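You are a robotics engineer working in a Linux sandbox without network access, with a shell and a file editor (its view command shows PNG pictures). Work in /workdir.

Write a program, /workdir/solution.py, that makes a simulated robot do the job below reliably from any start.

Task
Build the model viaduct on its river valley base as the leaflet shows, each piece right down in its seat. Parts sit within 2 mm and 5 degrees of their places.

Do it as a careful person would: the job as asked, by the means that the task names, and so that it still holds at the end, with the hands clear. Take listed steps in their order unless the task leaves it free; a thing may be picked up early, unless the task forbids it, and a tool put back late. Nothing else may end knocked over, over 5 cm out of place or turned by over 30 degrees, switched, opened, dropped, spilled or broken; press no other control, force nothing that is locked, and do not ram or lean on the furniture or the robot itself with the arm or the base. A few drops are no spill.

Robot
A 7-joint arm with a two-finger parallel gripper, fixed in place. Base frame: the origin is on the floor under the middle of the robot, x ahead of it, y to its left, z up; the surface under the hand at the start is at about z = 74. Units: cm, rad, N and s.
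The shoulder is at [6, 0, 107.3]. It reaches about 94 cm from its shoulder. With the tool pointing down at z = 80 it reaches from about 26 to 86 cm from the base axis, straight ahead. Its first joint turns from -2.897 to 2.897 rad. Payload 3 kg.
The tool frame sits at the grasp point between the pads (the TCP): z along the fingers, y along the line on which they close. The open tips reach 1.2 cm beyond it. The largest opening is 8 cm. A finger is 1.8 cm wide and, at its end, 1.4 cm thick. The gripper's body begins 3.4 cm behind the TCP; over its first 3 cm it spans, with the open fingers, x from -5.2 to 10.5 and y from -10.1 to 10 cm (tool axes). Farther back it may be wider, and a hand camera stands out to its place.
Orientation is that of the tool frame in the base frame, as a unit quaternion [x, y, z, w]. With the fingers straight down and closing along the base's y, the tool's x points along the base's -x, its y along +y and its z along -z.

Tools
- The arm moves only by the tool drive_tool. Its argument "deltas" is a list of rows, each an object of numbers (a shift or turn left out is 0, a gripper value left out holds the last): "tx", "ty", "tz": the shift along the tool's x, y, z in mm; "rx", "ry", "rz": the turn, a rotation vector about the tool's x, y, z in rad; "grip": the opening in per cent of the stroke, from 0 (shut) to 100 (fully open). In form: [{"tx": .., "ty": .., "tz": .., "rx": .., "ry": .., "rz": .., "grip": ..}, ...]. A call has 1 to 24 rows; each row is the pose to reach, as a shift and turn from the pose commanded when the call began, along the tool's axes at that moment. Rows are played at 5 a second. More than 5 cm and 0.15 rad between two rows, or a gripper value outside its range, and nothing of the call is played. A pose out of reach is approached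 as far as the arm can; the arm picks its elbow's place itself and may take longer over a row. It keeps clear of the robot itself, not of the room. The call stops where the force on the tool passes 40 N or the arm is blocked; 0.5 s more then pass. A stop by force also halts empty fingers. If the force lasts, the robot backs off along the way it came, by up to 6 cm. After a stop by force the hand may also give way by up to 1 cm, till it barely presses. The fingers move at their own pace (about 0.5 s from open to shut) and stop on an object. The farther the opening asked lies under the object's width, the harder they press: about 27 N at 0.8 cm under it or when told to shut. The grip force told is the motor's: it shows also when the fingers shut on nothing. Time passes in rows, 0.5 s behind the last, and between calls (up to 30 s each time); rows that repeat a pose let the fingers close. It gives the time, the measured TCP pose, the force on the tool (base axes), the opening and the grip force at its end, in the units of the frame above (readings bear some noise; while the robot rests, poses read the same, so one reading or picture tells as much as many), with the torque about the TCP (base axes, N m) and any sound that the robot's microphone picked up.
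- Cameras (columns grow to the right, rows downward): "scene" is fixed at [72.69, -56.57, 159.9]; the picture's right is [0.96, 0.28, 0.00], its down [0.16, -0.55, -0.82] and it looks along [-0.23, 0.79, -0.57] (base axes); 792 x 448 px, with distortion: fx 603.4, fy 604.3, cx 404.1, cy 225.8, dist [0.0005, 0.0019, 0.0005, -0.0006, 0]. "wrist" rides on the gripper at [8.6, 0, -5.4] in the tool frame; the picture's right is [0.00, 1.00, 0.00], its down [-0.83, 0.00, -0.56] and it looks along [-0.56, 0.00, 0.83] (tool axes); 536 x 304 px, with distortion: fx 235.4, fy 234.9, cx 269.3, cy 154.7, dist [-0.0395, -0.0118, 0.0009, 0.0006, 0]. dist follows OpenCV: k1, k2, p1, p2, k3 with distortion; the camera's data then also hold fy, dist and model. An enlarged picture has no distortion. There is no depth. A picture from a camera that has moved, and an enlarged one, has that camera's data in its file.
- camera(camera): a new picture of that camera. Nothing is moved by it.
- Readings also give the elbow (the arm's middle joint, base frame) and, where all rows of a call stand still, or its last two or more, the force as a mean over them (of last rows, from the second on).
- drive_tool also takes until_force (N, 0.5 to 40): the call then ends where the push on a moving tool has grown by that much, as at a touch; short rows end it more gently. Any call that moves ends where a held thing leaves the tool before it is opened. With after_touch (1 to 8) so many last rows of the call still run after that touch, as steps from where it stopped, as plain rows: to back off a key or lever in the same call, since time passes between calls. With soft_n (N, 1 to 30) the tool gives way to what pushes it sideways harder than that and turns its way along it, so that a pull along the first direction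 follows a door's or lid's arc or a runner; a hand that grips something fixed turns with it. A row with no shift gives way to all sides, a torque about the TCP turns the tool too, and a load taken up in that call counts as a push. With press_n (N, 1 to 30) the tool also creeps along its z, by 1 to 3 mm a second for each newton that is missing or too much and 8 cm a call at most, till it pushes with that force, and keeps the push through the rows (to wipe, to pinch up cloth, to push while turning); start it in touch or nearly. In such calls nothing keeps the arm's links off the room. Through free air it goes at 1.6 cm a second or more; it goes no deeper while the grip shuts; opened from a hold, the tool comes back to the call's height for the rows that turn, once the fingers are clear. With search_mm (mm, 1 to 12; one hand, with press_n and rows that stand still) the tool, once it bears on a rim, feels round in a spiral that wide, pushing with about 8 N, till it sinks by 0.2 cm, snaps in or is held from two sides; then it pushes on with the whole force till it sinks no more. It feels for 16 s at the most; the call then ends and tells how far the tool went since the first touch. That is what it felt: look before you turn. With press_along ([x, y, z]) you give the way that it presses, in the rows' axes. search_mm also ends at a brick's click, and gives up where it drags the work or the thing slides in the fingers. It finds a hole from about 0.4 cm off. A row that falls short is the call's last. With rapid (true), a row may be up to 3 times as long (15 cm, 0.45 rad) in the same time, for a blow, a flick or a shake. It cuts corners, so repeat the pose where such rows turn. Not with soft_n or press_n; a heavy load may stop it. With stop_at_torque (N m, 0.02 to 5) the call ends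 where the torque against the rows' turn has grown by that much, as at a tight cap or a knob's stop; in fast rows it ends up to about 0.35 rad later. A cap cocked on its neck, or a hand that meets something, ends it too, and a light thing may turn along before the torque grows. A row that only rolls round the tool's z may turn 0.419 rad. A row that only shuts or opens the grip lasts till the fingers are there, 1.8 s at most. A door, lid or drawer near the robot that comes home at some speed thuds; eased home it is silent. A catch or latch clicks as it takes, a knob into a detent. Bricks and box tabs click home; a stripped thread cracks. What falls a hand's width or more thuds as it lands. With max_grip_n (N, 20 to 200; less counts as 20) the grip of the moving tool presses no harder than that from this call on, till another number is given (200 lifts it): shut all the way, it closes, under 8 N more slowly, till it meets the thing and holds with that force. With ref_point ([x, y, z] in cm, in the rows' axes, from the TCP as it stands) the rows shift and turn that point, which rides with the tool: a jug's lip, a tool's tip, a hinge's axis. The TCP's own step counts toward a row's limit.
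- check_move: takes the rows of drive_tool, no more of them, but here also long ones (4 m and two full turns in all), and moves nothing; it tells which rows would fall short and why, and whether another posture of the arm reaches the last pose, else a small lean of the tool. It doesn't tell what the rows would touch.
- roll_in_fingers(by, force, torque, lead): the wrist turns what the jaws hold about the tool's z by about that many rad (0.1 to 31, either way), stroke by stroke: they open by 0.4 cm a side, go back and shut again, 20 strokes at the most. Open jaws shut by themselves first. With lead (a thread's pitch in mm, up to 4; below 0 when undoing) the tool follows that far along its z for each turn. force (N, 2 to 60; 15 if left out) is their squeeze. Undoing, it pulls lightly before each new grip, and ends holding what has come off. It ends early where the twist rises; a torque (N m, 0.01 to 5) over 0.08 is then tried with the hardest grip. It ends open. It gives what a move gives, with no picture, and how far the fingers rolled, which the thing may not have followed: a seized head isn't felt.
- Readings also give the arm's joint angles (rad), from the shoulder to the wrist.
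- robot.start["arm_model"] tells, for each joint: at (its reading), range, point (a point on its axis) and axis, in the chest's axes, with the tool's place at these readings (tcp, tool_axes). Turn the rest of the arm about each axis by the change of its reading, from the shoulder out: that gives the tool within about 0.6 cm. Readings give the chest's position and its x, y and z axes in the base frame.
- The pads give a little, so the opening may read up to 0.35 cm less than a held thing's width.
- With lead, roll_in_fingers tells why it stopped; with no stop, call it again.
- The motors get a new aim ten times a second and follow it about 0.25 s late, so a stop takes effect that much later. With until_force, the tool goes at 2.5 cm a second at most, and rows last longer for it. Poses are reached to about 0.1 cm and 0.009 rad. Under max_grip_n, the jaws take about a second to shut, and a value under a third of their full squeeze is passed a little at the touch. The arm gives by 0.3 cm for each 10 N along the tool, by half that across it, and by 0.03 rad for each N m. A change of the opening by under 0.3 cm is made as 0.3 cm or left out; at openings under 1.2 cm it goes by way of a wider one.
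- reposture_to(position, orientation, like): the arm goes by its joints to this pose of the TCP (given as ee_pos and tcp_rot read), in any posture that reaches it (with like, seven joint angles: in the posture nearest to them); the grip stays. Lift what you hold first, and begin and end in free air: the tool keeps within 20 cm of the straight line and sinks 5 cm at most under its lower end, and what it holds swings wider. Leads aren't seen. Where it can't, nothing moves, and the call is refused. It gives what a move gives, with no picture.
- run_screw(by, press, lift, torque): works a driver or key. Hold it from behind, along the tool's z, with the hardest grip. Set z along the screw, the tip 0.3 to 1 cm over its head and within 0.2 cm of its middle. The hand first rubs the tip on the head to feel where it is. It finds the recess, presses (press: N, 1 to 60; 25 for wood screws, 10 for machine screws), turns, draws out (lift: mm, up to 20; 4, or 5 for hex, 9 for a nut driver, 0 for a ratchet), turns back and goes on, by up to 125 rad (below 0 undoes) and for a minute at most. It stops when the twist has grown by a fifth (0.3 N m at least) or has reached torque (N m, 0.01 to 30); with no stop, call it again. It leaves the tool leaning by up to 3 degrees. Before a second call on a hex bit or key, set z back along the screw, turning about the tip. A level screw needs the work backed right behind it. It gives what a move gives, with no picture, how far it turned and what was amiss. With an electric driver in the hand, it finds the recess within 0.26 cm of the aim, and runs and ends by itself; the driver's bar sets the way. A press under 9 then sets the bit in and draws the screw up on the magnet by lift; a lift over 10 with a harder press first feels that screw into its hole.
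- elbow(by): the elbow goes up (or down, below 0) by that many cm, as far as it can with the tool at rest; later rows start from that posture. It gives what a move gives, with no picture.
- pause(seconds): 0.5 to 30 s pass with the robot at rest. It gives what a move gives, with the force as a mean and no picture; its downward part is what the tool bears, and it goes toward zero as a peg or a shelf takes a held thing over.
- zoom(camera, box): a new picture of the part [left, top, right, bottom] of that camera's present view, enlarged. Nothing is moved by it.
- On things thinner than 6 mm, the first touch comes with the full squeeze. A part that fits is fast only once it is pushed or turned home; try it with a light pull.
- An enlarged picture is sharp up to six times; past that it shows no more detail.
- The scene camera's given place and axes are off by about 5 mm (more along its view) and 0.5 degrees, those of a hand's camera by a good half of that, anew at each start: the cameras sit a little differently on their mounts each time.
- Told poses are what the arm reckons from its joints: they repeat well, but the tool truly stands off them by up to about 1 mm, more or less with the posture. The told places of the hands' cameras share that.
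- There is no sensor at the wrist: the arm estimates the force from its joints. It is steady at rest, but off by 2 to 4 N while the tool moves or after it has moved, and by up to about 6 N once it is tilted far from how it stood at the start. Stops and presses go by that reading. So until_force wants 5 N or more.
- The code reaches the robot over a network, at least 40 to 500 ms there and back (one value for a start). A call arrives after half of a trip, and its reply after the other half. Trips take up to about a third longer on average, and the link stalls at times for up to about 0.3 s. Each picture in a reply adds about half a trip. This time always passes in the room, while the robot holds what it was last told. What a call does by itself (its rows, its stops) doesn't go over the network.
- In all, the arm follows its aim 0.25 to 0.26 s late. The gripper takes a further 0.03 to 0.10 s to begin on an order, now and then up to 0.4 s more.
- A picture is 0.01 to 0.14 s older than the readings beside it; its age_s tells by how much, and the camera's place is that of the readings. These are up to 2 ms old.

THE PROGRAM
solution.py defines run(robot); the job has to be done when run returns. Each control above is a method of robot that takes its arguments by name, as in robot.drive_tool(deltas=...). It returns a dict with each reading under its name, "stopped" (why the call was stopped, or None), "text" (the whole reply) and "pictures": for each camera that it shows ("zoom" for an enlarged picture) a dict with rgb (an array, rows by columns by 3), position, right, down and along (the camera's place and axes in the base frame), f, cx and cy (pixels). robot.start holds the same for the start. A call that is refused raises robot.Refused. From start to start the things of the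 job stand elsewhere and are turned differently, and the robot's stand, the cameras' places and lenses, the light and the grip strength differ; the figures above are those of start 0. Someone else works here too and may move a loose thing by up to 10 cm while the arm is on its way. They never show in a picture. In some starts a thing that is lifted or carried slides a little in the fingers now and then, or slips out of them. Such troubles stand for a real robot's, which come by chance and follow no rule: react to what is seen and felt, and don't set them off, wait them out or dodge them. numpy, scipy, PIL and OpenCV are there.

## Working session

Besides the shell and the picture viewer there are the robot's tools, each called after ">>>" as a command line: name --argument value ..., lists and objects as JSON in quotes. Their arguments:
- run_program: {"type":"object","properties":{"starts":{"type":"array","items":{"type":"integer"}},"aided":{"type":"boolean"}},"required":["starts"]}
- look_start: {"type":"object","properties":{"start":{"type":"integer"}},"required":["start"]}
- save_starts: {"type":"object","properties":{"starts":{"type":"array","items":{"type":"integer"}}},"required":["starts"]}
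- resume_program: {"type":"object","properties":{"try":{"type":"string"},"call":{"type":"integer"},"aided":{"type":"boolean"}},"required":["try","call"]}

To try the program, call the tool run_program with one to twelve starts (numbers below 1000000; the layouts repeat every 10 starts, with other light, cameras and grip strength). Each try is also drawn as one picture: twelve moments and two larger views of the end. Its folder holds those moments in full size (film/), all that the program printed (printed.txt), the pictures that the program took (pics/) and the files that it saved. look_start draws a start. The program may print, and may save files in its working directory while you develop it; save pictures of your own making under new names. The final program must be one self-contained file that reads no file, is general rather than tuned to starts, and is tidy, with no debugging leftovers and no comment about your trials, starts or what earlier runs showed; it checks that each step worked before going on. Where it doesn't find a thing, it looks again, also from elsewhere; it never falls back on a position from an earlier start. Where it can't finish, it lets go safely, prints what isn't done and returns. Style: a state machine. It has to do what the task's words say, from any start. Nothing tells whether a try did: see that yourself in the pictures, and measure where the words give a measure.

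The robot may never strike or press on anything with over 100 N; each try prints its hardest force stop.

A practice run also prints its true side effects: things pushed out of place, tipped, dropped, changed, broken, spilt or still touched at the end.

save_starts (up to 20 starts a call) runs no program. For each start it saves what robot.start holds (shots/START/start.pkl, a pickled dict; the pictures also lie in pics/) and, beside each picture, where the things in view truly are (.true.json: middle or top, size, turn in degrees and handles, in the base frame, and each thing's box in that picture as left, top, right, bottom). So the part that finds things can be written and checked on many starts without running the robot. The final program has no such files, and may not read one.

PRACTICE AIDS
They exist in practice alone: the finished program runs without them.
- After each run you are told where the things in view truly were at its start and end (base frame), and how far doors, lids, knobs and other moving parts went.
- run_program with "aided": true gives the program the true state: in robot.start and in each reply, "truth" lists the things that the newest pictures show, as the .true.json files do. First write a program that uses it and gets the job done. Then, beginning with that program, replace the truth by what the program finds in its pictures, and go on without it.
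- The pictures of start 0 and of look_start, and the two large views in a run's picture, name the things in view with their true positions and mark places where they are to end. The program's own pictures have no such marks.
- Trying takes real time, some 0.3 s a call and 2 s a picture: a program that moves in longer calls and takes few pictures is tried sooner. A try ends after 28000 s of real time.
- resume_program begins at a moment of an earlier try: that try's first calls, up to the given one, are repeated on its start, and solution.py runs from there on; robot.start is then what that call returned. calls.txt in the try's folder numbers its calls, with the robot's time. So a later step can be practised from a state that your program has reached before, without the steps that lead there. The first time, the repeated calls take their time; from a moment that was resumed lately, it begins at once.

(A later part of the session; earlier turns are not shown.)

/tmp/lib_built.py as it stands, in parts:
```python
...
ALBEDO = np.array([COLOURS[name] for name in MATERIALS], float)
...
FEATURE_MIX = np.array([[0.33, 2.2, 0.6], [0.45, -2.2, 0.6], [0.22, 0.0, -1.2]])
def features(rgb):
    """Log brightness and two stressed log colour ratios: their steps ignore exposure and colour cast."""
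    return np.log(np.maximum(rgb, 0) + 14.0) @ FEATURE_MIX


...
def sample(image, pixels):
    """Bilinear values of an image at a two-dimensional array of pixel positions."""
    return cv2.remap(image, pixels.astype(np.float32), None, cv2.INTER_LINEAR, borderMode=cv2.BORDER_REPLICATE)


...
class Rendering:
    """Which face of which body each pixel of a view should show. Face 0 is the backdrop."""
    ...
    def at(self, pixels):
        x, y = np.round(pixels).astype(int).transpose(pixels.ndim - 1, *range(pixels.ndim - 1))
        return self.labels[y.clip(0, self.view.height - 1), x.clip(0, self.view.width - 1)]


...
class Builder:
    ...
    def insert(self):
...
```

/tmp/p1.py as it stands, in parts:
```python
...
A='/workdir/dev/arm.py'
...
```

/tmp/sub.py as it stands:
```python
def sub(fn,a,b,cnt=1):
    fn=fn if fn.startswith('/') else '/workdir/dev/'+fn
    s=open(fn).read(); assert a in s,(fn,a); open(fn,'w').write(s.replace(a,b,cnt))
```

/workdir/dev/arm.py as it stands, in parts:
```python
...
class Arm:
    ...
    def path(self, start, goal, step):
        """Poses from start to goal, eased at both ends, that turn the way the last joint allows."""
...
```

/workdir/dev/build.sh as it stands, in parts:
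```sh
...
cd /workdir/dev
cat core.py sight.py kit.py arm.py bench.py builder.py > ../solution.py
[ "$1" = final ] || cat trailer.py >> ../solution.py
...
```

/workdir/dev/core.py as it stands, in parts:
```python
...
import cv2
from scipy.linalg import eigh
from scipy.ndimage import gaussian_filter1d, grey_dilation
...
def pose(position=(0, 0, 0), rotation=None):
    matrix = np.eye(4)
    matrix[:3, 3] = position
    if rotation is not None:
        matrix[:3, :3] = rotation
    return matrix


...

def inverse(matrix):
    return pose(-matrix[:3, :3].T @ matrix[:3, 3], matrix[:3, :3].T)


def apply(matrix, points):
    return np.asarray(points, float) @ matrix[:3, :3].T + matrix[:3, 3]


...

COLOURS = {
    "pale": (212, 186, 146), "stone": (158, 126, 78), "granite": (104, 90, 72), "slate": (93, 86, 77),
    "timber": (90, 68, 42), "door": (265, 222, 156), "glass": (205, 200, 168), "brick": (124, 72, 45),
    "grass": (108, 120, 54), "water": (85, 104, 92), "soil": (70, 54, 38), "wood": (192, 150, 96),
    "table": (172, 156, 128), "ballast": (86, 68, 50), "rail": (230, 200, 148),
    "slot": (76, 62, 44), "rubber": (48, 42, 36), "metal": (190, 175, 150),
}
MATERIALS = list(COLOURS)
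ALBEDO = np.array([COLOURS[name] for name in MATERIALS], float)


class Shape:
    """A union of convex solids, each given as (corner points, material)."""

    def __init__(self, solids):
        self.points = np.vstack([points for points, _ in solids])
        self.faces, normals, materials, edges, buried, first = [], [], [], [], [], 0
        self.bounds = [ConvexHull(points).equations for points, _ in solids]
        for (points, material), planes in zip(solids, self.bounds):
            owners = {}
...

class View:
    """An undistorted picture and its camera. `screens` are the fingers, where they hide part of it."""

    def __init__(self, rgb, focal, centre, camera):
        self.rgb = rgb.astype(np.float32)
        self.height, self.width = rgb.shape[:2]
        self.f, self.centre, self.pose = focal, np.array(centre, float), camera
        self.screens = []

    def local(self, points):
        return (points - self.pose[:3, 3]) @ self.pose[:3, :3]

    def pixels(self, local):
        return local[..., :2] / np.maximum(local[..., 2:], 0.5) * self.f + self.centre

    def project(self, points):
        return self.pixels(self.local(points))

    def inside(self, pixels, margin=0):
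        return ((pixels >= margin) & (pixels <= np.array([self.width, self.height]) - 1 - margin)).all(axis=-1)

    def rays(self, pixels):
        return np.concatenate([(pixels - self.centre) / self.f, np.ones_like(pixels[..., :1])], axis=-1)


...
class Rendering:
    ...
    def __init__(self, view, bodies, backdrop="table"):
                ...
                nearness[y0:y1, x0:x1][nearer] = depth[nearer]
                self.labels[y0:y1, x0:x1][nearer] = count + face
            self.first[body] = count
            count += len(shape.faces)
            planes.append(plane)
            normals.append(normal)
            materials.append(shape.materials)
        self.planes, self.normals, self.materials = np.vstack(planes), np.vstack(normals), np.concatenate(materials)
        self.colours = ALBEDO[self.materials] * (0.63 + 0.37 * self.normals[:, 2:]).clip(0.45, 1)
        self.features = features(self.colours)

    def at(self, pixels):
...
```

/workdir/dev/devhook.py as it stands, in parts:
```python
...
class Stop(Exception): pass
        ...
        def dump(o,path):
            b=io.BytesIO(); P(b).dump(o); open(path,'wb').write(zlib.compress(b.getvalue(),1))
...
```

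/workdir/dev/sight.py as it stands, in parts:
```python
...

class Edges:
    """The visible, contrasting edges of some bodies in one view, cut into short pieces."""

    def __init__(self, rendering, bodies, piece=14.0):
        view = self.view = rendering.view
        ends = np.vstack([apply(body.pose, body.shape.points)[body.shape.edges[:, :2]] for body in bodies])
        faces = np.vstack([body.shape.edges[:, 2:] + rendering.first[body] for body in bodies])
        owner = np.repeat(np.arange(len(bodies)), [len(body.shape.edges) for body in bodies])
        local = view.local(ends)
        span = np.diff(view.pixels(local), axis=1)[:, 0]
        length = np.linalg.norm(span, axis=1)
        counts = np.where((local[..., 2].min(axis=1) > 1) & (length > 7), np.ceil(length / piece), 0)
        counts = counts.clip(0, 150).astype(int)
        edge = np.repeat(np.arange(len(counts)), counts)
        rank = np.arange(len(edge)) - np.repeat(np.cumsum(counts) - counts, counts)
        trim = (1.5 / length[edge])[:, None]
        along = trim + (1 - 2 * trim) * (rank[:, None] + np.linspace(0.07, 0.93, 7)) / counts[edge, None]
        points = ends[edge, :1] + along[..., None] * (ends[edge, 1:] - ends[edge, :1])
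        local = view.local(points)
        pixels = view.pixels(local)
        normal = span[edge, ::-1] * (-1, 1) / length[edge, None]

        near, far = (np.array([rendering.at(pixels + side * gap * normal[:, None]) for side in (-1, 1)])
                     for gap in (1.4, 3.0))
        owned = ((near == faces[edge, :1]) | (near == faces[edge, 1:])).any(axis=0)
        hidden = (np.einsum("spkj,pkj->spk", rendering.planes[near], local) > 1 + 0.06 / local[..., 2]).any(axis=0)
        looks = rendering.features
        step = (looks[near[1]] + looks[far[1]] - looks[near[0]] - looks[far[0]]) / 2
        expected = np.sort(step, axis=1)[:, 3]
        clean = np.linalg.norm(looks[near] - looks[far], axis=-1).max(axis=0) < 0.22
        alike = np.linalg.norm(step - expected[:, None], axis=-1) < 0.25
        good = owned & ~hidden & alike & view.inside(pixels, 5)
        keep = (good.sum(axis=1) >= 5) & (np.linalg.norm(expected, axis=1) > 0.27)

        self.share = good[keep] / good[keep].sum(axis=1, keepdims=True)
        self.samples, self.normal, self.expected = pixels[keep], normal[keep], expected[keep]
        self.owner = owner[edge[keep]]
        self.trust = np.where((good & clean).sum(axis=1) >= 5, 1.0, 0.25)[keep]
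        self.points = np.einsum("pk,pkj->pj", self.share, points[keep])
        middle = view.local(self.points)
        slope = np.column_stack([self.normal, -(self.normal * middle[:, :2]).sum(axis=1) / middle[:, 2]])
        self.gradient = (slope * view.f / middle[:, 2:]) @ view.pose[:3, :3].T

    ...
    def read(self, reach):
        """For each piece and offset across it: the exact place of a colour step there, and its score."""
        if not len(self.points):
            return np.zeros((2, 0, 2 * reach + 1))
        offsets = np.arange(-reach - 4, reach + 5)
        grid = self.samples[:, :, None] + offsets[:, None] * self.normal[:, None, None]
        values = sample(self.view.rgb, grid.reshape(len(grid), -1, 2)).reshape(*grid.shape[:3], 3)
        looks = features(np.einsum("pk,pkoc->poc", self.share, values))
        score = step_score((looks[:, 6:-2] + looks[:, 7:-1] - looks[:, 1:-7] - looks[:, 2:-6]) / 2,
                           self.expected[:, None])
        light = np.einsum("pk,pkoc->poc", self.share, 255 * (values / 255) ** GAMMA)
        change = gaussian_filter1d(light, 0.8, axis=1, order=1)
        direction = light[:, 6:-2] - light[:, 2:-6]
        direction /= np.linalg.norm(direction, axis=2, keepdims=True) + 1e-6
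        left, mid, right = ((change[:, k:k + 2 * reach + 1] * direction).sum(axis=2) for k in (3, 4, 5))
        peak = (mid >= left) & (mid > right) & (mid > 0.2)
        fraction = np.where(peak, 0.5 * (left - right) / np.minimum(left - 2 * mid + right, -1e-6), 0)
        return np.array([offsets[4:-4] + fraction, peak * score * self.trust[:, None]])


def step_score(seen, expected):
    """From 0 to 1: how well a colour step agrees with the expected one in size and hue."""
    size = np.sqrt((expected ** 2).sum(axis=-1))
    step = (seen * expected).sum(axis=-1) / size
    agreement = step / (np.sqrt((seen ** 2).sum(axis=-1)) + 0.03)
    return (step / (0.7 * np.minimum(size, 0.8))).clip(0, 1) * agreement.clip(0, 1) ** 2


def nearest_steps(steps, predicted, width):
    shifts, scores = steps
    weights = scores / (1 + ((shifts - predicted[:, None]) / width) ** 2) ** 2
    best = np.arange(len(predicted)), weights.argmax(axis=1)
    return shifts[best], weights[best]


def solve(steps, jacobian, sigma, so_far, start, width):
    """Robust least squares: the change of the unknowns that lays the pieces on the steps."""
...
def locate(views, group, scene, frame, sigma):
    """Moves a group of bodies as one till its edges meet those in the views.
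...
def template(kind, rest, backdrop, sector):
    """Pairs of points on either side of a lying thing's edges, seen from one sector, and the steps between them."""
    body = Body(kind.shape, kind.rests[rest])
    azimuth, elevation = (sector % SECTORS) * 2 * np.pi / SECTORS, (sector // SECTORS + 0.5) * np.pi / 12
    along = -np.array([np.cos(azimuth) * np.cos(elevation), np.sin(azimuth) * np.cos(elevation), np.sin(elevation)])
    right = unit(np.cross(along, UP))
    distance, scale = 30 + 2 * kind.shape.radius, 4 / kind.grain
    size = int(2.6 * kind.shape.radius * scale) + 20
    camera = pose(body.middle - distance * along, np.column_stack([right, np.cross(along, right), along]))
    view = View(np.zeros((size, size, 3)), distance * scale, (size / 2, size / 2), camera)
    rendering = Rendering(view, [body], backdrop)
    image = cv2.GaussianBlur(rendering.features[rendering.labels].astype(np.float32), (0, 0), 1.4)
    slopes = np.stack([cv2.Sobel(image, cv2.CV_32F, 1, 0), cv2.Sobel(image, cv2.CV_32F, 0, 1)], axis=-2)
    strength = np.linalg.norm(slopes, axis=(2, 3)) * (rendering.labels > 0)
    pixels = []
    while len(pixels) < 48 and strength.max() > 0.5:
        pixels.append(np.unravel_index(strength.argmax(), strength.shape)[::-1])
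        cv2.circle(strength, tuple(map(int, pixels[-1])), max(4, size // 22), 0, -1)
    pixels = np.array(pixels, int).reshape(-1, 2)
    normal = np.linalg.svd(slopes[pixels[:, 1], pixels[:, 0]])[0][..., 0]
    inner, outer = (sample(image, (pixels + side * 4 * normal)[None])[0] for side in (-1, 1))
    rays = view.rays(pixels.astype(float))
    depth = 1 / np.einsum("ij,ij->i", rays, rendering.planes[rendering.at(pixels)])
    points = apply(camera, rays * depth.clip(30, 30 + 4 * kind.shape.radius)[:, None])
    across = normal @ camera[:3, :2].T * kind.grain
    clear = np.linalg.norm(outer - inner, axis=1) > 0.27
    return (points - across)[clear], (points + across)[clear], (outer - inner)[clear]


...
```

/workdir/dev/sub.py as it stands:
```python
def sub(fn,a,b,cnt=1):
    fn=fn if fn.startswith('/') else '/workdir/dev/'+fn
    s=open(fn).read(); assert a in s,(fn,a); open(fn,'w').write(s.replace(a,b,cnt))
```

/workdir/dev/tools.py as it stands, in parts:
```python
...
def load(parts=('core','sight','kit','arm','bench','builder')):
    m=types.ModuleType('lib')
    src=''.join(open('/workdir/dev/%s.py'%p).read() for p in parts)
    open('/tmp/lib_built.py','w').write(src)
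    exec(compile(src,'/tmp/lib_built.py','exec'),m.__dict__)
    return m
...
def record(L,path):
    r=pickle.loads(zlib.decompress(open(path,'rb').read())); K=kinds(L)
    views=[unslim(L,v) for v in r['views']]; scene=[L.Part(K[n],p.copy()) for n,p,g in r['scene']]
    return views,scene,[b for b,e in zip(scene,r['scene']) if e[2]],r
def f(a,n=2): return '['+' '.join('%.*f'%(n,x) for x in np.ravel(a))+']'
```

View /tmp/m.png

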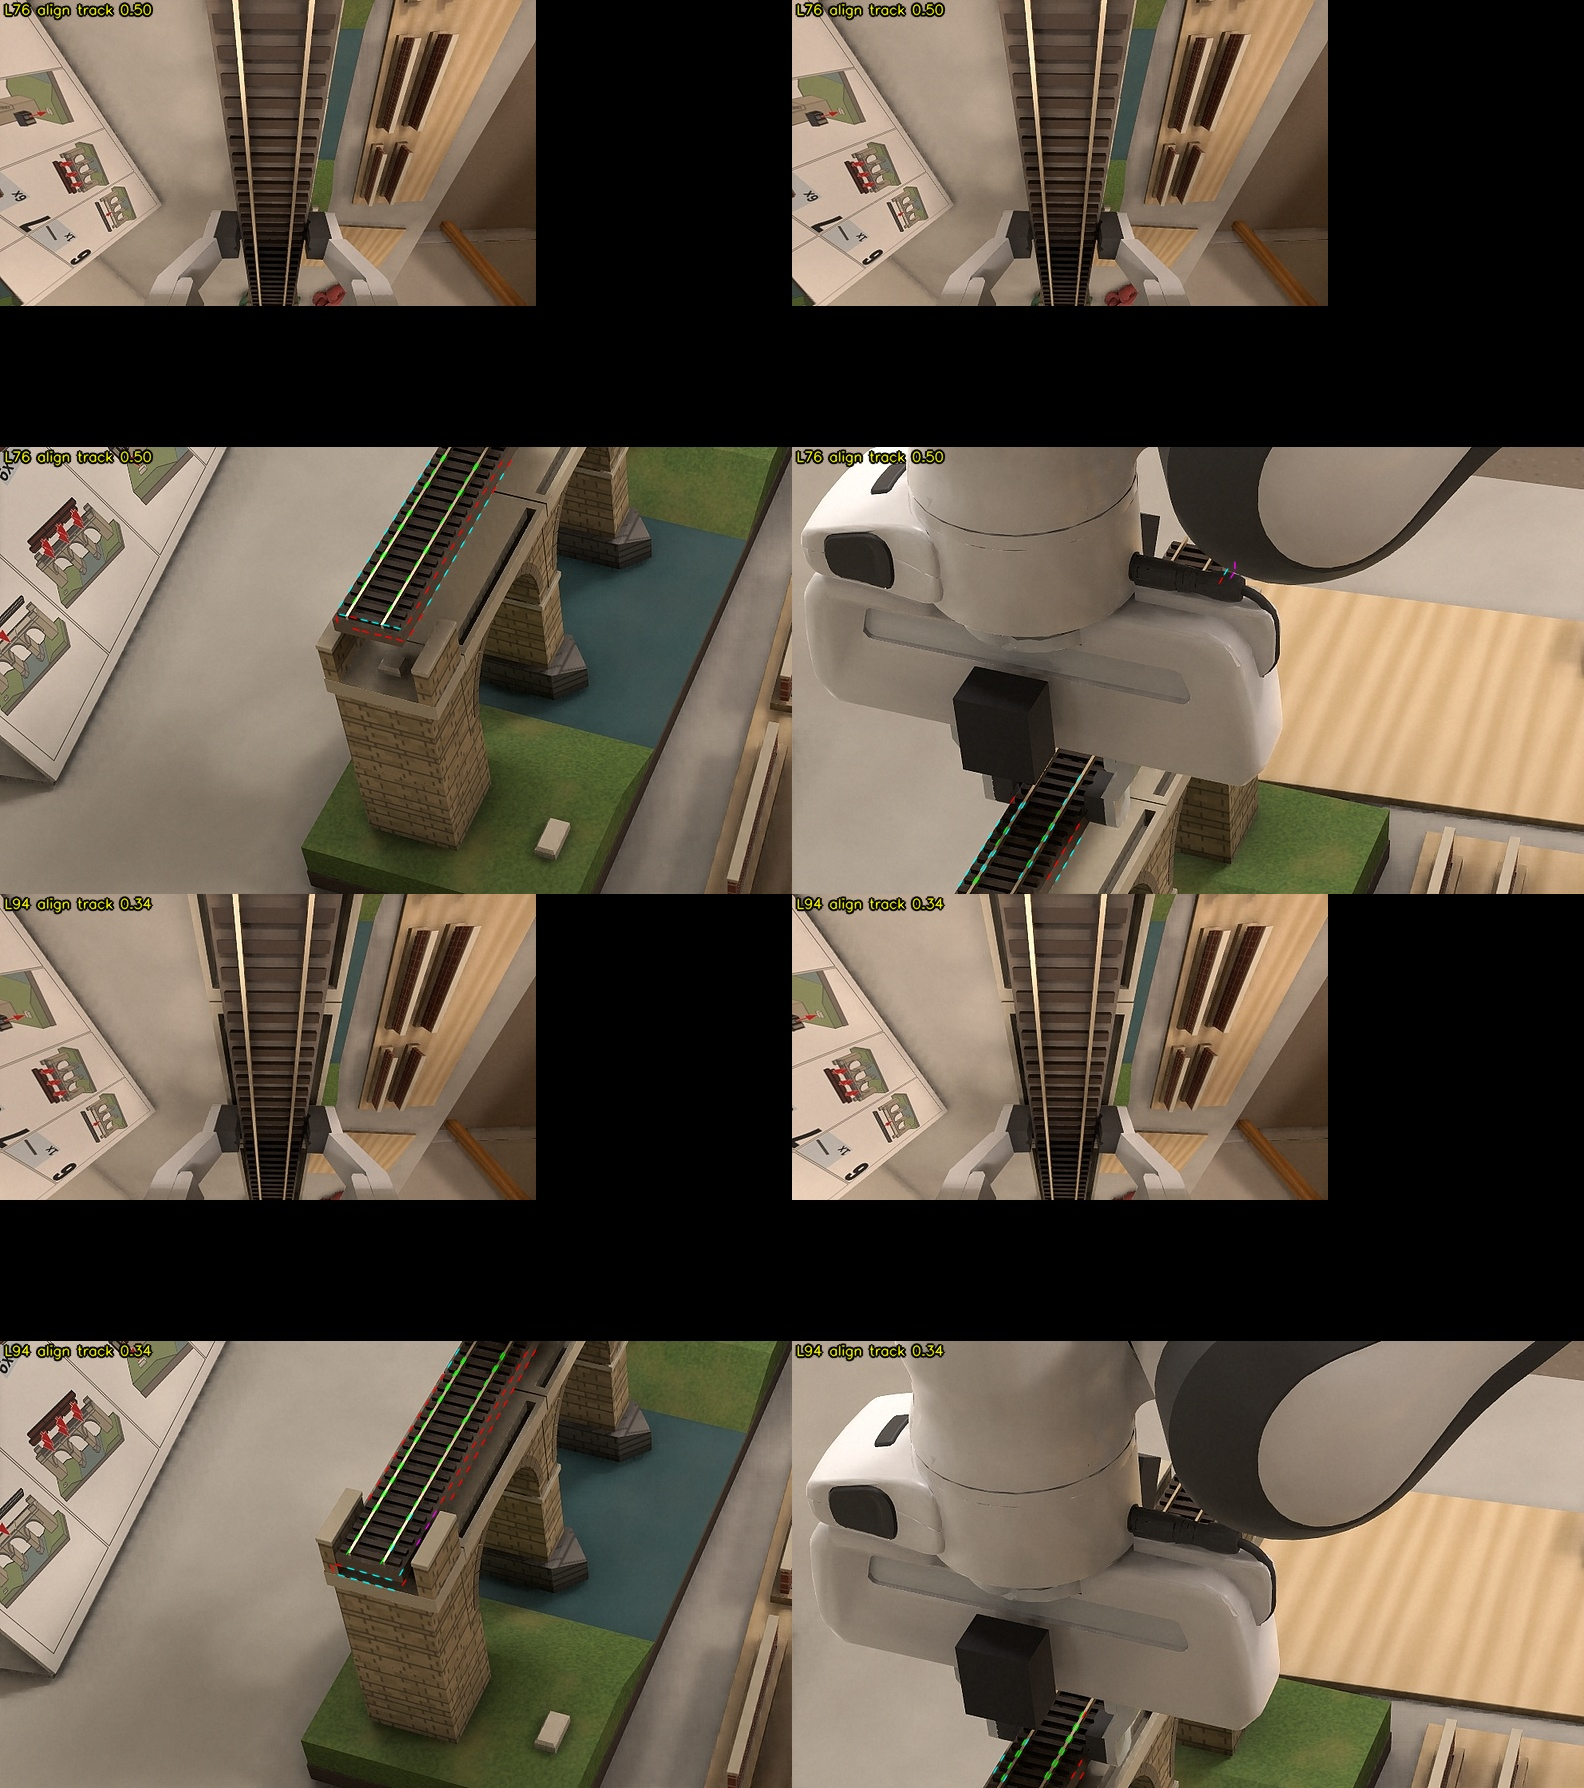

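```bash
cd /workdir; cat > /tmp/p2.py <<'EOF'
import sys; sys.path.insert(0,'/workdir/dev')
from sub import sub
from tools import *
L=load()
for n in ('076','094','100','109'):
    v,sc,g,r=record(L,'/workdir/runs/012_start1/dbg/%s.pkl'%n); e=lambda T:'%.1e'%np.abs(T[:3,:3]@T[:3,:3].T-np.eye(3)).max()
    print(n,e(v[-1].pose),e(g[0].pose),e(r['frame']))
sub('core.py','''def inverse(matrix):
    return pose(-matrix[:3, :3].T @ matrix[:3, 3], matrix[:3, :3].T)


''','')
sub('core.py','from scipy.linalg import eigh','from numpy.linalg import inv as inverse\nfrom scipy.linalg import eigh')
sub('core.py','''    def rays(self, pixels):''','''    def crop(self, ends):
        """Cuts line segments down to their parts in the picture; those outside shrink to points."""
        corners = self.rays(np.array([(0, 0), (1, 0), (1, 1), (0, 1)]) * (self.width - 1.0, self.height - 1.0))
        first, last = (self.local(ends) @ np.cross(corners, np.roll(corners, -1, axis=0)).T).transpose(1, 0, 2)
        crossing = first / np.where(first == last, 1e-9, first - last)
        enter = np.where(first < 0, np.where(last < 0, 1, crossing), 0).max(axis=1)
        leave = np.maximum(np.where(last < 0, crossing.clip(0, 1), 1).min(axis=1), enter)
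        return ends[:, :1] + np.column_stack([enter, leave])[..., None] * np.diff(ends, axis=1)

    def rays(self, pixels):''')
sub('sight.py','''        ends = np.vstack([apply(body.pose, body.shape.points)[body.shape.edges[:, :2]] for body in bodies])
''','''        ends = view.crop(np.vstack([apply(body.pose, body.shape.points)[body.shape.edges[:, :2]] for body in bodies]))
''')
sub('sight.py','''np.ceil(length / piece), 0)
        counts = counts.clip(0, 150).astype(int)
''','''np.ceil(length / piece), 0).astype(int)
''')
sub('sight.py','''        points = ends[edge, :1] + along''','''        along /= along + (1 - along) * local[edge, 1:, 2] / local[edge, :1, 2]
        points = ends[edge, :1] + along''')
EOF
python3 /tmp/p2.py
cat > /tmp/t8.py <<'EOF'
# reference poses for the benchmark
import sys,glob,pickle; sys.path.insert(0,'/workdir/dev')
from tools import *
L=load(); out=[]
for run,last in [('011_start3',62),('011_start6',60),('012_start1',76),('012_start2',70)]:
    for fn in sorted(glob.glob(f'/workdir/runs/{run}/dbg/[0-9][0-9][0-9].pkl'))[1:]:
        n=int(fn[-7:-4])
        if n>last or (run=='012_start1' and n==66): continue
        v,sc,g,r=record(L,fn)
        if len(g)>1 and n%3: continue
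        if abs(v[0].pose[2,2])<.45 or v[0].width>700: continue
        q=L.locate(v,g,sc,r['frame'],r['sigma'])
        out.append((fn,g[0].kind.name,r['sigma'],[b.pose for b in g],q))
pickle.dump(out,open('/tmp/bench.pkl','wb'))
from collections import defaultdict
d=defaultdict(list)
for fn,k,s,p,q in out: d[k,float(s[0])].append(q)
for k in d: print(k,len(d[k]),f(np.percentile(d[k],[0,50,100])))
EOF
time python3 /tmp/t8.py
```

```text
076 6.8e-12 1.3e-14 4.4e-16
094 4.0e-03 4.2e-14 5.6e-16
100 1.2e-01 1.2e-03 1.2e-01
109 4.4e-16 2.2e-16 3.1e-02
('pier footing', 0.3) 8 [0.68 0.70 0.72]
('pier footing', 0.2) 16 [0.52 0.61 0.69]
('base', 0.12) 41 [0.50 0.72 0.89]
('pier footing', 0.15) 8 [0.64 0.66 0.69]
('pier', 0.3) 8 [0.44 0.49 0.55]
('pier', 0.2) 16 [0.28 0.32 0.38]
('pier', 0.15) 8 [0.46 0.54 0.64]
('abutment', 0.3) 7 [0.55 0.56 0.63]
('abutment', 0.2) 14 [0.37 0.49 0.54]
('abutment', 0.15) 7 [0.39 0.56 0.63]
('arch', 0.3) 8 [0.62 0.66 0.69]
('arch', 0.2) 18 [0.60 0.72 0.80]
('arch', 0.15) 8 [0.70 0.84 0.91]
('track', 0.3) 3 [0.66 0.67 0.68]
('track', 0.2) 1 [0.40 0.40 0.40]
real	0m13.732s
user	0m24.963s
sys	0m0.344s
```

```bash
cd /workdir; cat > /tmp/t9.py <<'EOF'
import sys,glob,pickle; sys.path.insert(0,'/workdir/dev')
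from tools import *
import tools
src=open('/workdir/dev/sight.py').read()
L=load(); 
s=src[:src.index('def step_score')].replace(' & (np.linalg.norm(expected, axis=1) > 0.27)','').replace('alike = np.linalg.norm(step - expected[:, None], axis=-1) < 0.25','alike = (rendering.materials[near] == np.sort(rendering.materials[near],axis=2)[:,:,3:4]).all(axis=0)')
exec(s,L.__dict__)
rows=[]
for fn,k,sg,poses,q in pickle.load(open('/tmp/bench.pkl','rb')):
    v,sc,g,r=record(L,fn)
    for b,p in zip(g,poses): b.pose=p
    for view in v:
        R=L.Rendering(view,sc); E=L.Edges(R,g)
        if not len(E.points): continue
        off=np.arange(-24,25); grid_=E.samples[:,:,None]+off[:,None]*E.normal[:,None,None]
        val=L.sample(view.rgb,grid_.reshape(len(grid_),-1,2)).reshape(*grid_.shape[:3],3)
        prof=np.einsum('pk,pkoc->poc',E.share,val)
        labs=R.at(grid_[:,3,14:35]); 
        pick=np.arange(len(prof))[::(3 if len(g)>1 else 1)]
        rows.append(dict(prof=prof[pick].astype(np.float32),mat=R.materials[labs][pick],nrm=R.normals[labs][pick].astype(np.float32),axis=np.tile(view.pose[:3,2],(len(pick),1)),kind=np.full(len(pick),k),sg=np.full(len(pick),sg[0])))
D={k:np.concatenate([r[k] for r in rows]) for k in rows[0]}; pickle.dump(D,open('/tmp/prof.pkl','wb')); print({k:v.shape for k,v in D.items()})
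EOF
time python3 /tmp/t9.py
cat > /tmp/t10.py <<'EOF'
import sys,pickle; sys.path.insert(0,'/workdir/dev')
from tools import *
from scipy.ndimage import gaussian_filter1d
L=load(); D=pickle.load(open('/tmp/prof.pkl','rb')); M=L.MATERIALS
F=L.features(D['prof']); N=len(F)
def step(F,c,gs): return np.mean([F[:,c+g]-F[:,c-g] for g in gs],axis=0)
mat,nrm=D['mat'],D['nrm']
# refit albedo + shading on clean pieces
clean=(mat[:,3:9]==mat[:,8:9]).all(1)&(mat[:,12:18]==mat[:,12:13]).all(1)
seen=step(F,24,(2,3,4)); A=np.zeros((N,len(M))); A[np.arange(N),mat[:,13]]+=1; A[np.arange(N),mat[:,7]]-=1
alb=L.features(L.ALBEDO)
def basis(n): return np.c_[n[:,2],np.clip(-(n*D['axis']).sum(1),0,1)]
X=np.c_[A,basis(nrm[:,13])-basis(nrm[:,7])]; y=seen-A@alb; w=clean*1.
for _ in range(6):
    c=np.linalg.solve(X.T*w@X+np.eye(X.shape[1])*2,X.T*w@y); res=y-X@c; w=clean/(1+(np.linalg.norm(res,axis=1)/.3)**2)
print('shading',f(c[-2:]),'res',f(res[clean].std(0)),f(1.48*np.median(np.abs(res[clean]),0)))
for i,m in enumerate(M):
    n=((mat[:,7]==i)|(mat[:,13]==i))
    if n.sum()>30: print('  ',m,n.sum(),(n&clean).sum(),np.round(np.exp(np.linalg.solve(L.FEATURE_MIX.T,alb[i]+c[i]))-14),'res',f(res[n&clean].std(0)) if (n&clean).any() else '')
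Eold=L.features(L.ALBEDO[mat]*(0.63+0.37*nrm[...,2:]).clip(.45,1))
Enew=(alb+c[:len(M)])[mat]+nrm[...,2:]*c[-2]+np.clip(-(nrm*D['axis'][:,None]).sum(2),0,1)[...,None]*c[-1]
pickle.dump((F,Eold,Enew),open('/tmp/prof2.pkl','wb'))
# flat places
flat=(mat[:,12:]==mat[:,12:13]).all(1)&(np.abs(nrm[:,12:]-nrm[:,12:13]).max((1,2))<.05)
s0=step(F,30,(2,3))[flat]; print('flat step',f(s0.std(0),3),f(1.48*np.median(np.abs(s0),0),3))
EOF
python3 /tmp/t10.py; python3 -c "import sklearn" 
```

```text
{'prof': (31146, 49, 3), 'mat': (31146, 21), 'nrm': (31146, 21, 3), 'axis': (31146, 3), 'kind': (31146,), 'sg': (31146,)}
shading [0.01 -0.04 -0.06 0.39 0.03 0.02] res [0.30 0.08 0.05] [0.22 0.04 0.04]
   pale 19341 16098 [192. 167. 126.] res [0.32 0.06 0.05]
   stone 8762 7722 [151. 122.  81.] res [0.26 0.08 0.05]
   granite 4928 4449 [103.  90.  71.] res [0.29 0.07 0.05]
   grass 3949 3803 [105. 113.  54.] res [0.18 0.11 0.06]
   water 3944 3746 [77. 90. 75.] res [0.23 0.12 0.06]
   wood 1756 1594 [169. 135.  89.] res [0.28 0.05 0.05]
   table 4013 3486 [184. 163. 132.] res [0.37 0.13 0.04]
   ballast 781 254 [102.  83.  61.] res [0.37 0.05 0.05]
   rail 328 1 [232. 201. 151.] res [0.00 0.00 0.00]
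   slot 3104 2558 [77. 65. 46.] res [0.25 0.05 0.07]
   rubber 1163 920 [64. 57. 45.] res [0.46 0.07 0.07]
   metal 287 239 [199. 177. 148.] res [0.61 0.17 0.09]
flat step [0.111 0.037 0.029] [0.041 0.015 0.011]
real	0m4.869s
user	0m4.877s
sys	0m0.182s
Traceback (most recent call last):
  File "<string>", line 1, in <module>
    import sklearn
ModuleNotFoundError: No module named 'sklearn'
```

```bash
cd /workdir; cat > /tmp/t11.py <<'EOF'
import sys,pickle; sys.path.insert(0,'/workdir/dev')
from tools import *
from scipy.ndimage import gaussian_filter1d
L=load(); D=pickle.load(open('/tmp/prof.pkl','rb')); F,Eold,Enew=pickle.load(open('/tmp/prof2.pkl','rb')); mat=D['mat']
C=np.arange(9,40)
light=255*(D['prof']/255)**2.2; ch=gaussian_filter1d(light,.8,axis=1,order=1); d=light[:,C+2]-light[:,C-2]; d/=np.linalg.norm(d,axis=2,keepdims=True)+1e-6
l,m,r=[(ch[:,C+k]*d).sum(2) for k in(-1,0,1)]; peak=(m>=l)&(m>r)&(m>.2)
def seen(gs): return np.mean([F[:,C+g]-F[:,C-g] for g in gs],axis=0)
def exp(E,gs): return np.mean([E[:,10+g]-E[:,10-g] for g in gs],axis=0)[:,None]
same=mat[:,8]==mat[:,12]
def ev(name,score,trust):
    s=score*peak; t=s[:,14:17].max(1); fl=np.stack([s[:,k:k+3].max(1) for k in (2,5,8,20,23,26)],1)
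    out='%-26s n=%.2f'%(name,trust.mean())
    for k,sg in [('pier footing',.2),('pier',.2),('pier',.3),('abutment',.2),('arch',.2),('arch',.3),('track',.3),('base',.12)]:
        w=trust*((D['kind']==k)&(D['sg']==sg)); a=w@t/w.sum(); b=w@fl.mean(1)/w.sum()
        out+=' | %s %.2f/%.2f'%(k[:2]+k[-1],a,b)
    print(out)
n,wd=(2,3),(5,6,7)
cl=lambda E:(np.linalg.norm(E[:,[7,13]]-E[:,[9,11]],axis=2).max(1)<.22)*.75+.25
for nm,E in(('old',Eold),('new',Enew)):
    e=exp(E,n); size=np.linalg.norm(e[:,0],axis=1); ev(nm,L.step_score(seen(n),e+1e-6),(size>.27)*cl(E))
    ev(nm+' diffmat',L.step_score(seen(n),e+1e-6),(size>.27)*cl(E)*~same)
E=Enew
def llr(s,e,se,s0,nu=3,rel=.25):
    se=np.array(se)*np.sqrt(1+(rel*np.linalg.norm(e/np.array(se),axis=-1,keepdims=True))**2*.25)
    t=lambda r,sg:-np.log(sg).sum(-1)-(nu+3)/2*np.log1p(((r/sg)**2).sum(-1)/nu)
    return t(s-e,se)-t(s,np.array(s0))
sig=lambda x:1/(1+np.exp(-x))
for se in([.2,.05,.035],[.25,.07,.045]):
  for s0 in([.06,.02,.015],[.12,.035,.025]):
    a=llr(seen(n),exp(E,n),se,s0); b=llr(seen(wd),exp(E,wd),se,np.array(s0)*1.3)
    pw=llr(exp(E,n),exp(E,n),se,s0)[:,0]
    tr=sig(pw-2)*cl(E)*(pw>0)
    ev('llr %s %s'%(se[0],s0[0]),sig(a-1),tr); ev('   +wide',sig((a+b)/2-1),tr); ev('   min',sig(np.minimum(a,b+1.5)-1),tr)
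EOF
python3 /tmp/t11.py
```

```text
old                        n=0.71 | pig 0.62/0.03 | pir 0.44/0.03 | pir 0.53/0.03 | abt 0.49/0.03 | arh 0.75/0.02 | arh 0.68/0.03 | trk 0.73/0.06 | bae 0.78/0.01
old diffmat                n=0.56 | pig 0.61/0.01 | pir 0.66/0.01 | pir 0.57/0.02 | abt 0.60/0.02 | arh 0.80/0.02 | arh 0.74/0.03 | trk 0.73/0.06 | bae 0.78/0.01
new                        n=0.56 | pig 0.77/0.01 | pir 0.78/0.01 | pir 0.81/0.03 | abt 0.68/0.02 | arh 0.85/0.02 | arh 0.84/0.03 | trk 0.79/0.07 | bae 0.79/0.01
new diffmat                n=0.55 | pig 0.77/0.01 | pir 0.79/0.01 | pir 0.81/0.03 | abt 0.69/0.02 | arh 0.85/0.02 | arh 0.84/0.03 | trk 0.79/0.07 | bae 0.79/0.01
llr 0.2 0.06               n=0.76 | pig 0.89/0.03 | pir 0.89/0.04 | pir 0.91/0.06 | abt 0.84/0.05 | arh 0.96/0.07 | arh 0.91/0.08 | trk 0.92/0.10 | bae 0.94/0.03
   +wide                   n=0.76 | pig 0.89/0.05 | pir 0.88/0.07 | pir 0.91/0.08 | abt 0.85/0.07 | arh 0.94/0.08 | arh 0.90/0.10 | trk 0.84/0.11 | bae 0.94/0.05
   min                     n=0.76 | pig 0.88/0.02 | pir 0.88/0.04 | pir 0.91/0.06 | abt 0.83/0.04 | arh 0.94/0.06 | arh 0.90/0.07 | trk 0.69/0.07 | bae 0.93/0.03
llr 0.2 0.12               n=0.71 | pig 0.84/0.01 | pir 0.84/0.02 | pir 0.89/0.05 | abt 0.80/0.03 | arh 0.91/0.03 | arh 0.88/0.04 | trk 0.85/0.06 | bae 0.92/0.01
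   +wide                   n=0.71 | pig 0.84/0.03 | pir 0.83/0.04 | pir 0.88/0.06 | abt 0.81/0.04 | arh 0.89/0.04 | arh 0.87/0.05 | trk 0.76/0.06 | bae 0.93/0.03
   min                     n=0.71 | pig 0.83/0.01 | pir 0.84/0.02 | pir 0.88/0.05 | abt 0.79/0.03 | arh 0.88/0.03 | arh 0.87/0.04 | trk 0.68/0.03 | bae 0.92/0.01
llr 0.25 0.06              n=0.72 | pig 0.89/0.03 | pir 0.90/0.04 | pir 0.92/0.06 | abt 0.85/0.04 | arh 0.96/0.08 | arh 0.91/0.09 | trk 0.93/0.11 | bae 0.94/0.03
   +wide                   n=0.72 | pig 0.89/0.05 | pir 0.89/0.07 | pir 0.92/0.07 | abt 0.86/0.07 | arh 0.94/0.09 | arh 0.91/0.10 | trk 0.83/0.13 | bae 0.94/0.05
   min                     n=0.72 | pig 0.88/0.02 | pir 0.90/0.04 | pir 0.92/0.05 | abt 0.84/0.04 | arh 0.94/0.07 | arh 0.90/0.08 | trk 0.66/0.08 | bae 0.94/0.02
llr 0.25 0.12              n=0.67 | pig 0.85/0.01 | pir 0.87/0.02 | pir 0.91/0.04 | abt 0.82/0.02 | arh 0.91/0.04 | arh 0.89/0.05 | trk 0.86/0.06 | bae 0.93/0.01
   +wide                   n=0.67 | pig 0.85/0.03 | pir 0.87/0.04 | pir 0.90/0.06 | abt 0.83/0.04 | arh 0.89/0.05 | arh 0.88/0.06 | trk 0.75/0.07 | bae 0.93/0.03
   min                     n=0.67 | pig 0.84/0.01 | pir 0.87/0.02 | pir 0.91/0.04 | abt 0.81/0.02 | arh 0.89/0.03 | arh 0.88/0.04 | trk 0.65/0.04 | bae 0.93/0.01
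```

```bash
cd /workdir; cat > /tmp/p3.py <<'EOF'
import sys,re; sys.path.insert(0,'/workdir/dev')
from sub import sub
s=open('/workdir/dev/core.py').read()
a=s.index('COLOURS = {'); b=s.index('class Shape')
s=s[:a]+'''COLOURS = {
    "pale": (195, 170, 128), "stone": (152, 123, 82), "granite": (105, 92, 73), "slate": (81, 71, 60),
    "timber": (105, 80, 53), "door": (255, 214, 150), "glass": (200, 195, 164), "brick": (120, 74, 49),
    "grass": (104, 112, 53), "water": (78, 91, 76), "soil": (70, 54, 38), "wood": (174, 139, 92),
    "table": (174, 153, 124), "ballast": (100, 81, 60), "rail": (232, 201, 151),
    "slot": (77, 66, 47), "rubber": (65, 58, 46), "metal": (200, 178, 149),
}
MATERIALS = list(COLOURS)


'''+s[b:]
s=s.replace('''        self.colours = ALBEDO[self.materials] * (0.63 + 0.37 * self.normals[:, 2:]).clip(0.45, 1)
        self.features = features(self.colours)
''','''        facing = (-self.normals @ view.pose[:3, 2:3]).clip(0)
        self.features = ALBEDO[self.materials] + self.normals[:, 2:] * TOP_LIGHT + facing * FRONT_LIGHT
''')
s=s.replace('''class View:''','''ALBEDO = features(np.array(list(COLOURS.values())))
TOP_LIGHT, FRONT_LIGHT = np.array([0.0, -0.04, -0.06]), np.array([0.43, 0.03, 0.02])


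class View:''')
open('/workdir/dev/core.py','w').write(s)
s=open('/workdir/dev/sight.py').read()
a=s.index('def step_score'); b=s.index('def nearest_steps')
s=s[:a]+'''def contrast(step):
    return np.linalg.norm(step / GRAIN, axis=-1)


def step_score(seen, expected):
    """The chance that a colour step is the expected edge, rather than texture or some other edge."""
    size, miss = np.minimum(seen ** 2 @ GRAIN ** -2, 60), (seen - expected) ** 2 @ SHADING ** -2
    ratio = (3 + size) / (3 + miss)
    return 1 - 1 / (1 + ratio * ratio * ratio / 45)


'''+s[b:]
s=s.replace('''class Edges:''','''# How much the features vary within one surface, and how far a real edge's step may be from the expected.
GRAIN, SHADING = np.float32([0.09, 0.028, 0.02]), np.float32([0.27, 0.075, 0.048])


class Edges:''')
s=s.replace("(np.linalg.norm(expected, axis=1) > 0.27)","(contrast(expected) > 3.5)")
s=s.replace("1.0, 0.25)[keep]","1.0, 0.25)[keep] * (contrast(self.expected) / 4 - 0.6).clip(0, 1)")
s=s.replace("clear = np.linalg.norm(outer - inner, axis=1) > 0.27","clear = contrast(outer - inner) > 4")
open('/workdir/dev/sight.py','w').write(s)
EOF
cp dev/core.py /tmp/core_old.py; cp dev/sight.py /tmp/sight_old.py; python3 /tmp/p3.py; python3 /tmp/t8.py; cat /tmp/t2.py /tmp/t4.py
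```

```text
('pier footing', 0.3) 8 [0.87 0.91 0.94]
('pier footing', 0.2) 16 [0.73 0.77 0.84]
('base', 0.12) 41 [0.56 0.80 0.93]
('pier footing', 0.15) 8 [0.80 0.81 0.85]
('pier', 0.3) 8 [0.89 0.92 0.97]
('pier', 0.2) 16 [0.70 0.76 0.86]
('pier', 0.15) 8 [0.77 0.86 0.91]
('abutment', 0.3) 7 [0.76 0.80 0.86]
('abutment', 0.2) 14 [0.67 0.77 0.83]
('abutment', 0.15) 7 [0.66 0.84 0.89]
('arch', 0.3) 8 [0.66 0.92 0.96]
('arch', 0.2) 18 [0.72 0.86 0.88]
('arch', 0.15) 8 [0.81 0.91 0.93]
('track', 0.3) 3 [0.75 0.76 0.79]
('track', 0.2) 1 [0.71 0.71 0.71]
import sys,time,pickle,json; sys.path.insert(0,'/workdir/dev')
from tools import *
L=load()
ims=[]
for n in range(10):
    s=pickle.load(open(f'/workdir/shots/{n}/start.pkl','rb'))
    tr=json.load(open(f'/workdir/shots/{n}/pics/000_scene.true.json'))['things'][0]
    vs=[toview(L,s['pictures'][c]) for c in('scene','wrist')]
    T=L.pose(s['ee_pos'],L.Rotation.from_quat(s['tcp_rot']).as_matrix())
    vs[1].screens=[L.Body(L.FINGER,T@p) for p in L.finger_poses(8)]
    spots=L.spots_in(L.flat_pose(T[0,3],T[1,3],74),110,110,1.5)
    r=np.linalg.norm(spots[:,:2]-[6,0],axis=1); spots=spots[(r>30)&(r<85)]
    out=[]
    for name,v in (('scene',vs[:1]),('wrist',vs[1:]),('both',vs)):
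        t=time.time()
        f=L.search(v,L.BASE,[],spots,'table')
        out.append((name,[(np.round(b.pose[:2,3]-tr['centre'][:2],1).tolist(),round(np.degrees(L.yaw_of(b.pose))-tr['yaw'],1)) for b in f],round(time.time()-t,1)))
    print(n,np.round(s['ee_pos'],1),len(spots),out)
import sys,time,pickle,json,glob; sys.path.insert(0,'/workdir/dev')
from tools import *
L=load(); K=kinds(L)
for run in sys.argv[1:]:
    views,scene,group,r=record(L,sorted(glob.glob(f'/workdir/runs/{run}/dbg/*_cal.pkl'))[-1])
    b=L.Builder.__new__(L.Builder); b.bench=L.Bench(None); b.bench.base=scene[0]; bench=b.bench
    around=L.spots_in(bench.base.pose@L.flat_pose(0,-8,0),110,50,1.5)
    for tk,ks in L.TRAYS.items():
        t=time.time(); c=L.search(views,tk,bench.things,around,'table',3,least=.15)
        print(tk.name,'%.1fs'%(time.time()-t),[(f(p.pose[:2,3]),f(np.degrees(L.yaw_of(p.pose)),1),round(L.locate(views,[p],bench.things,p.pose,np.array([.1,.1,.02,0,0,.01])),2)) for p in c])
        best=[]
        for tray in c:
            t=time.time(); ps=b.search_tray(views,tray); best=max(best,ps,key=len)
            print('   %.1fs'%(time.time()-t),' '.join(p.kind.name[:4]+f(p.pose[:3,3])+'%.1f q%.2f'%(np.degrees(L.yaw_of(p.pose)),L.locate(views,[p],bench.things+ps,p.pose,np.array([.1,.1,.02,0,0,.01]))) for p in ps[1:]))
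            if len(best)>sum(map(bench.missing,ks)): break
        bench.trays.append(best[0]); bench.loose+=best[1:]
    c,rise=L.calibrate(views,bench.things,r['known']); print(f(L.pose_twist(r['known']@c),4),rise)
```

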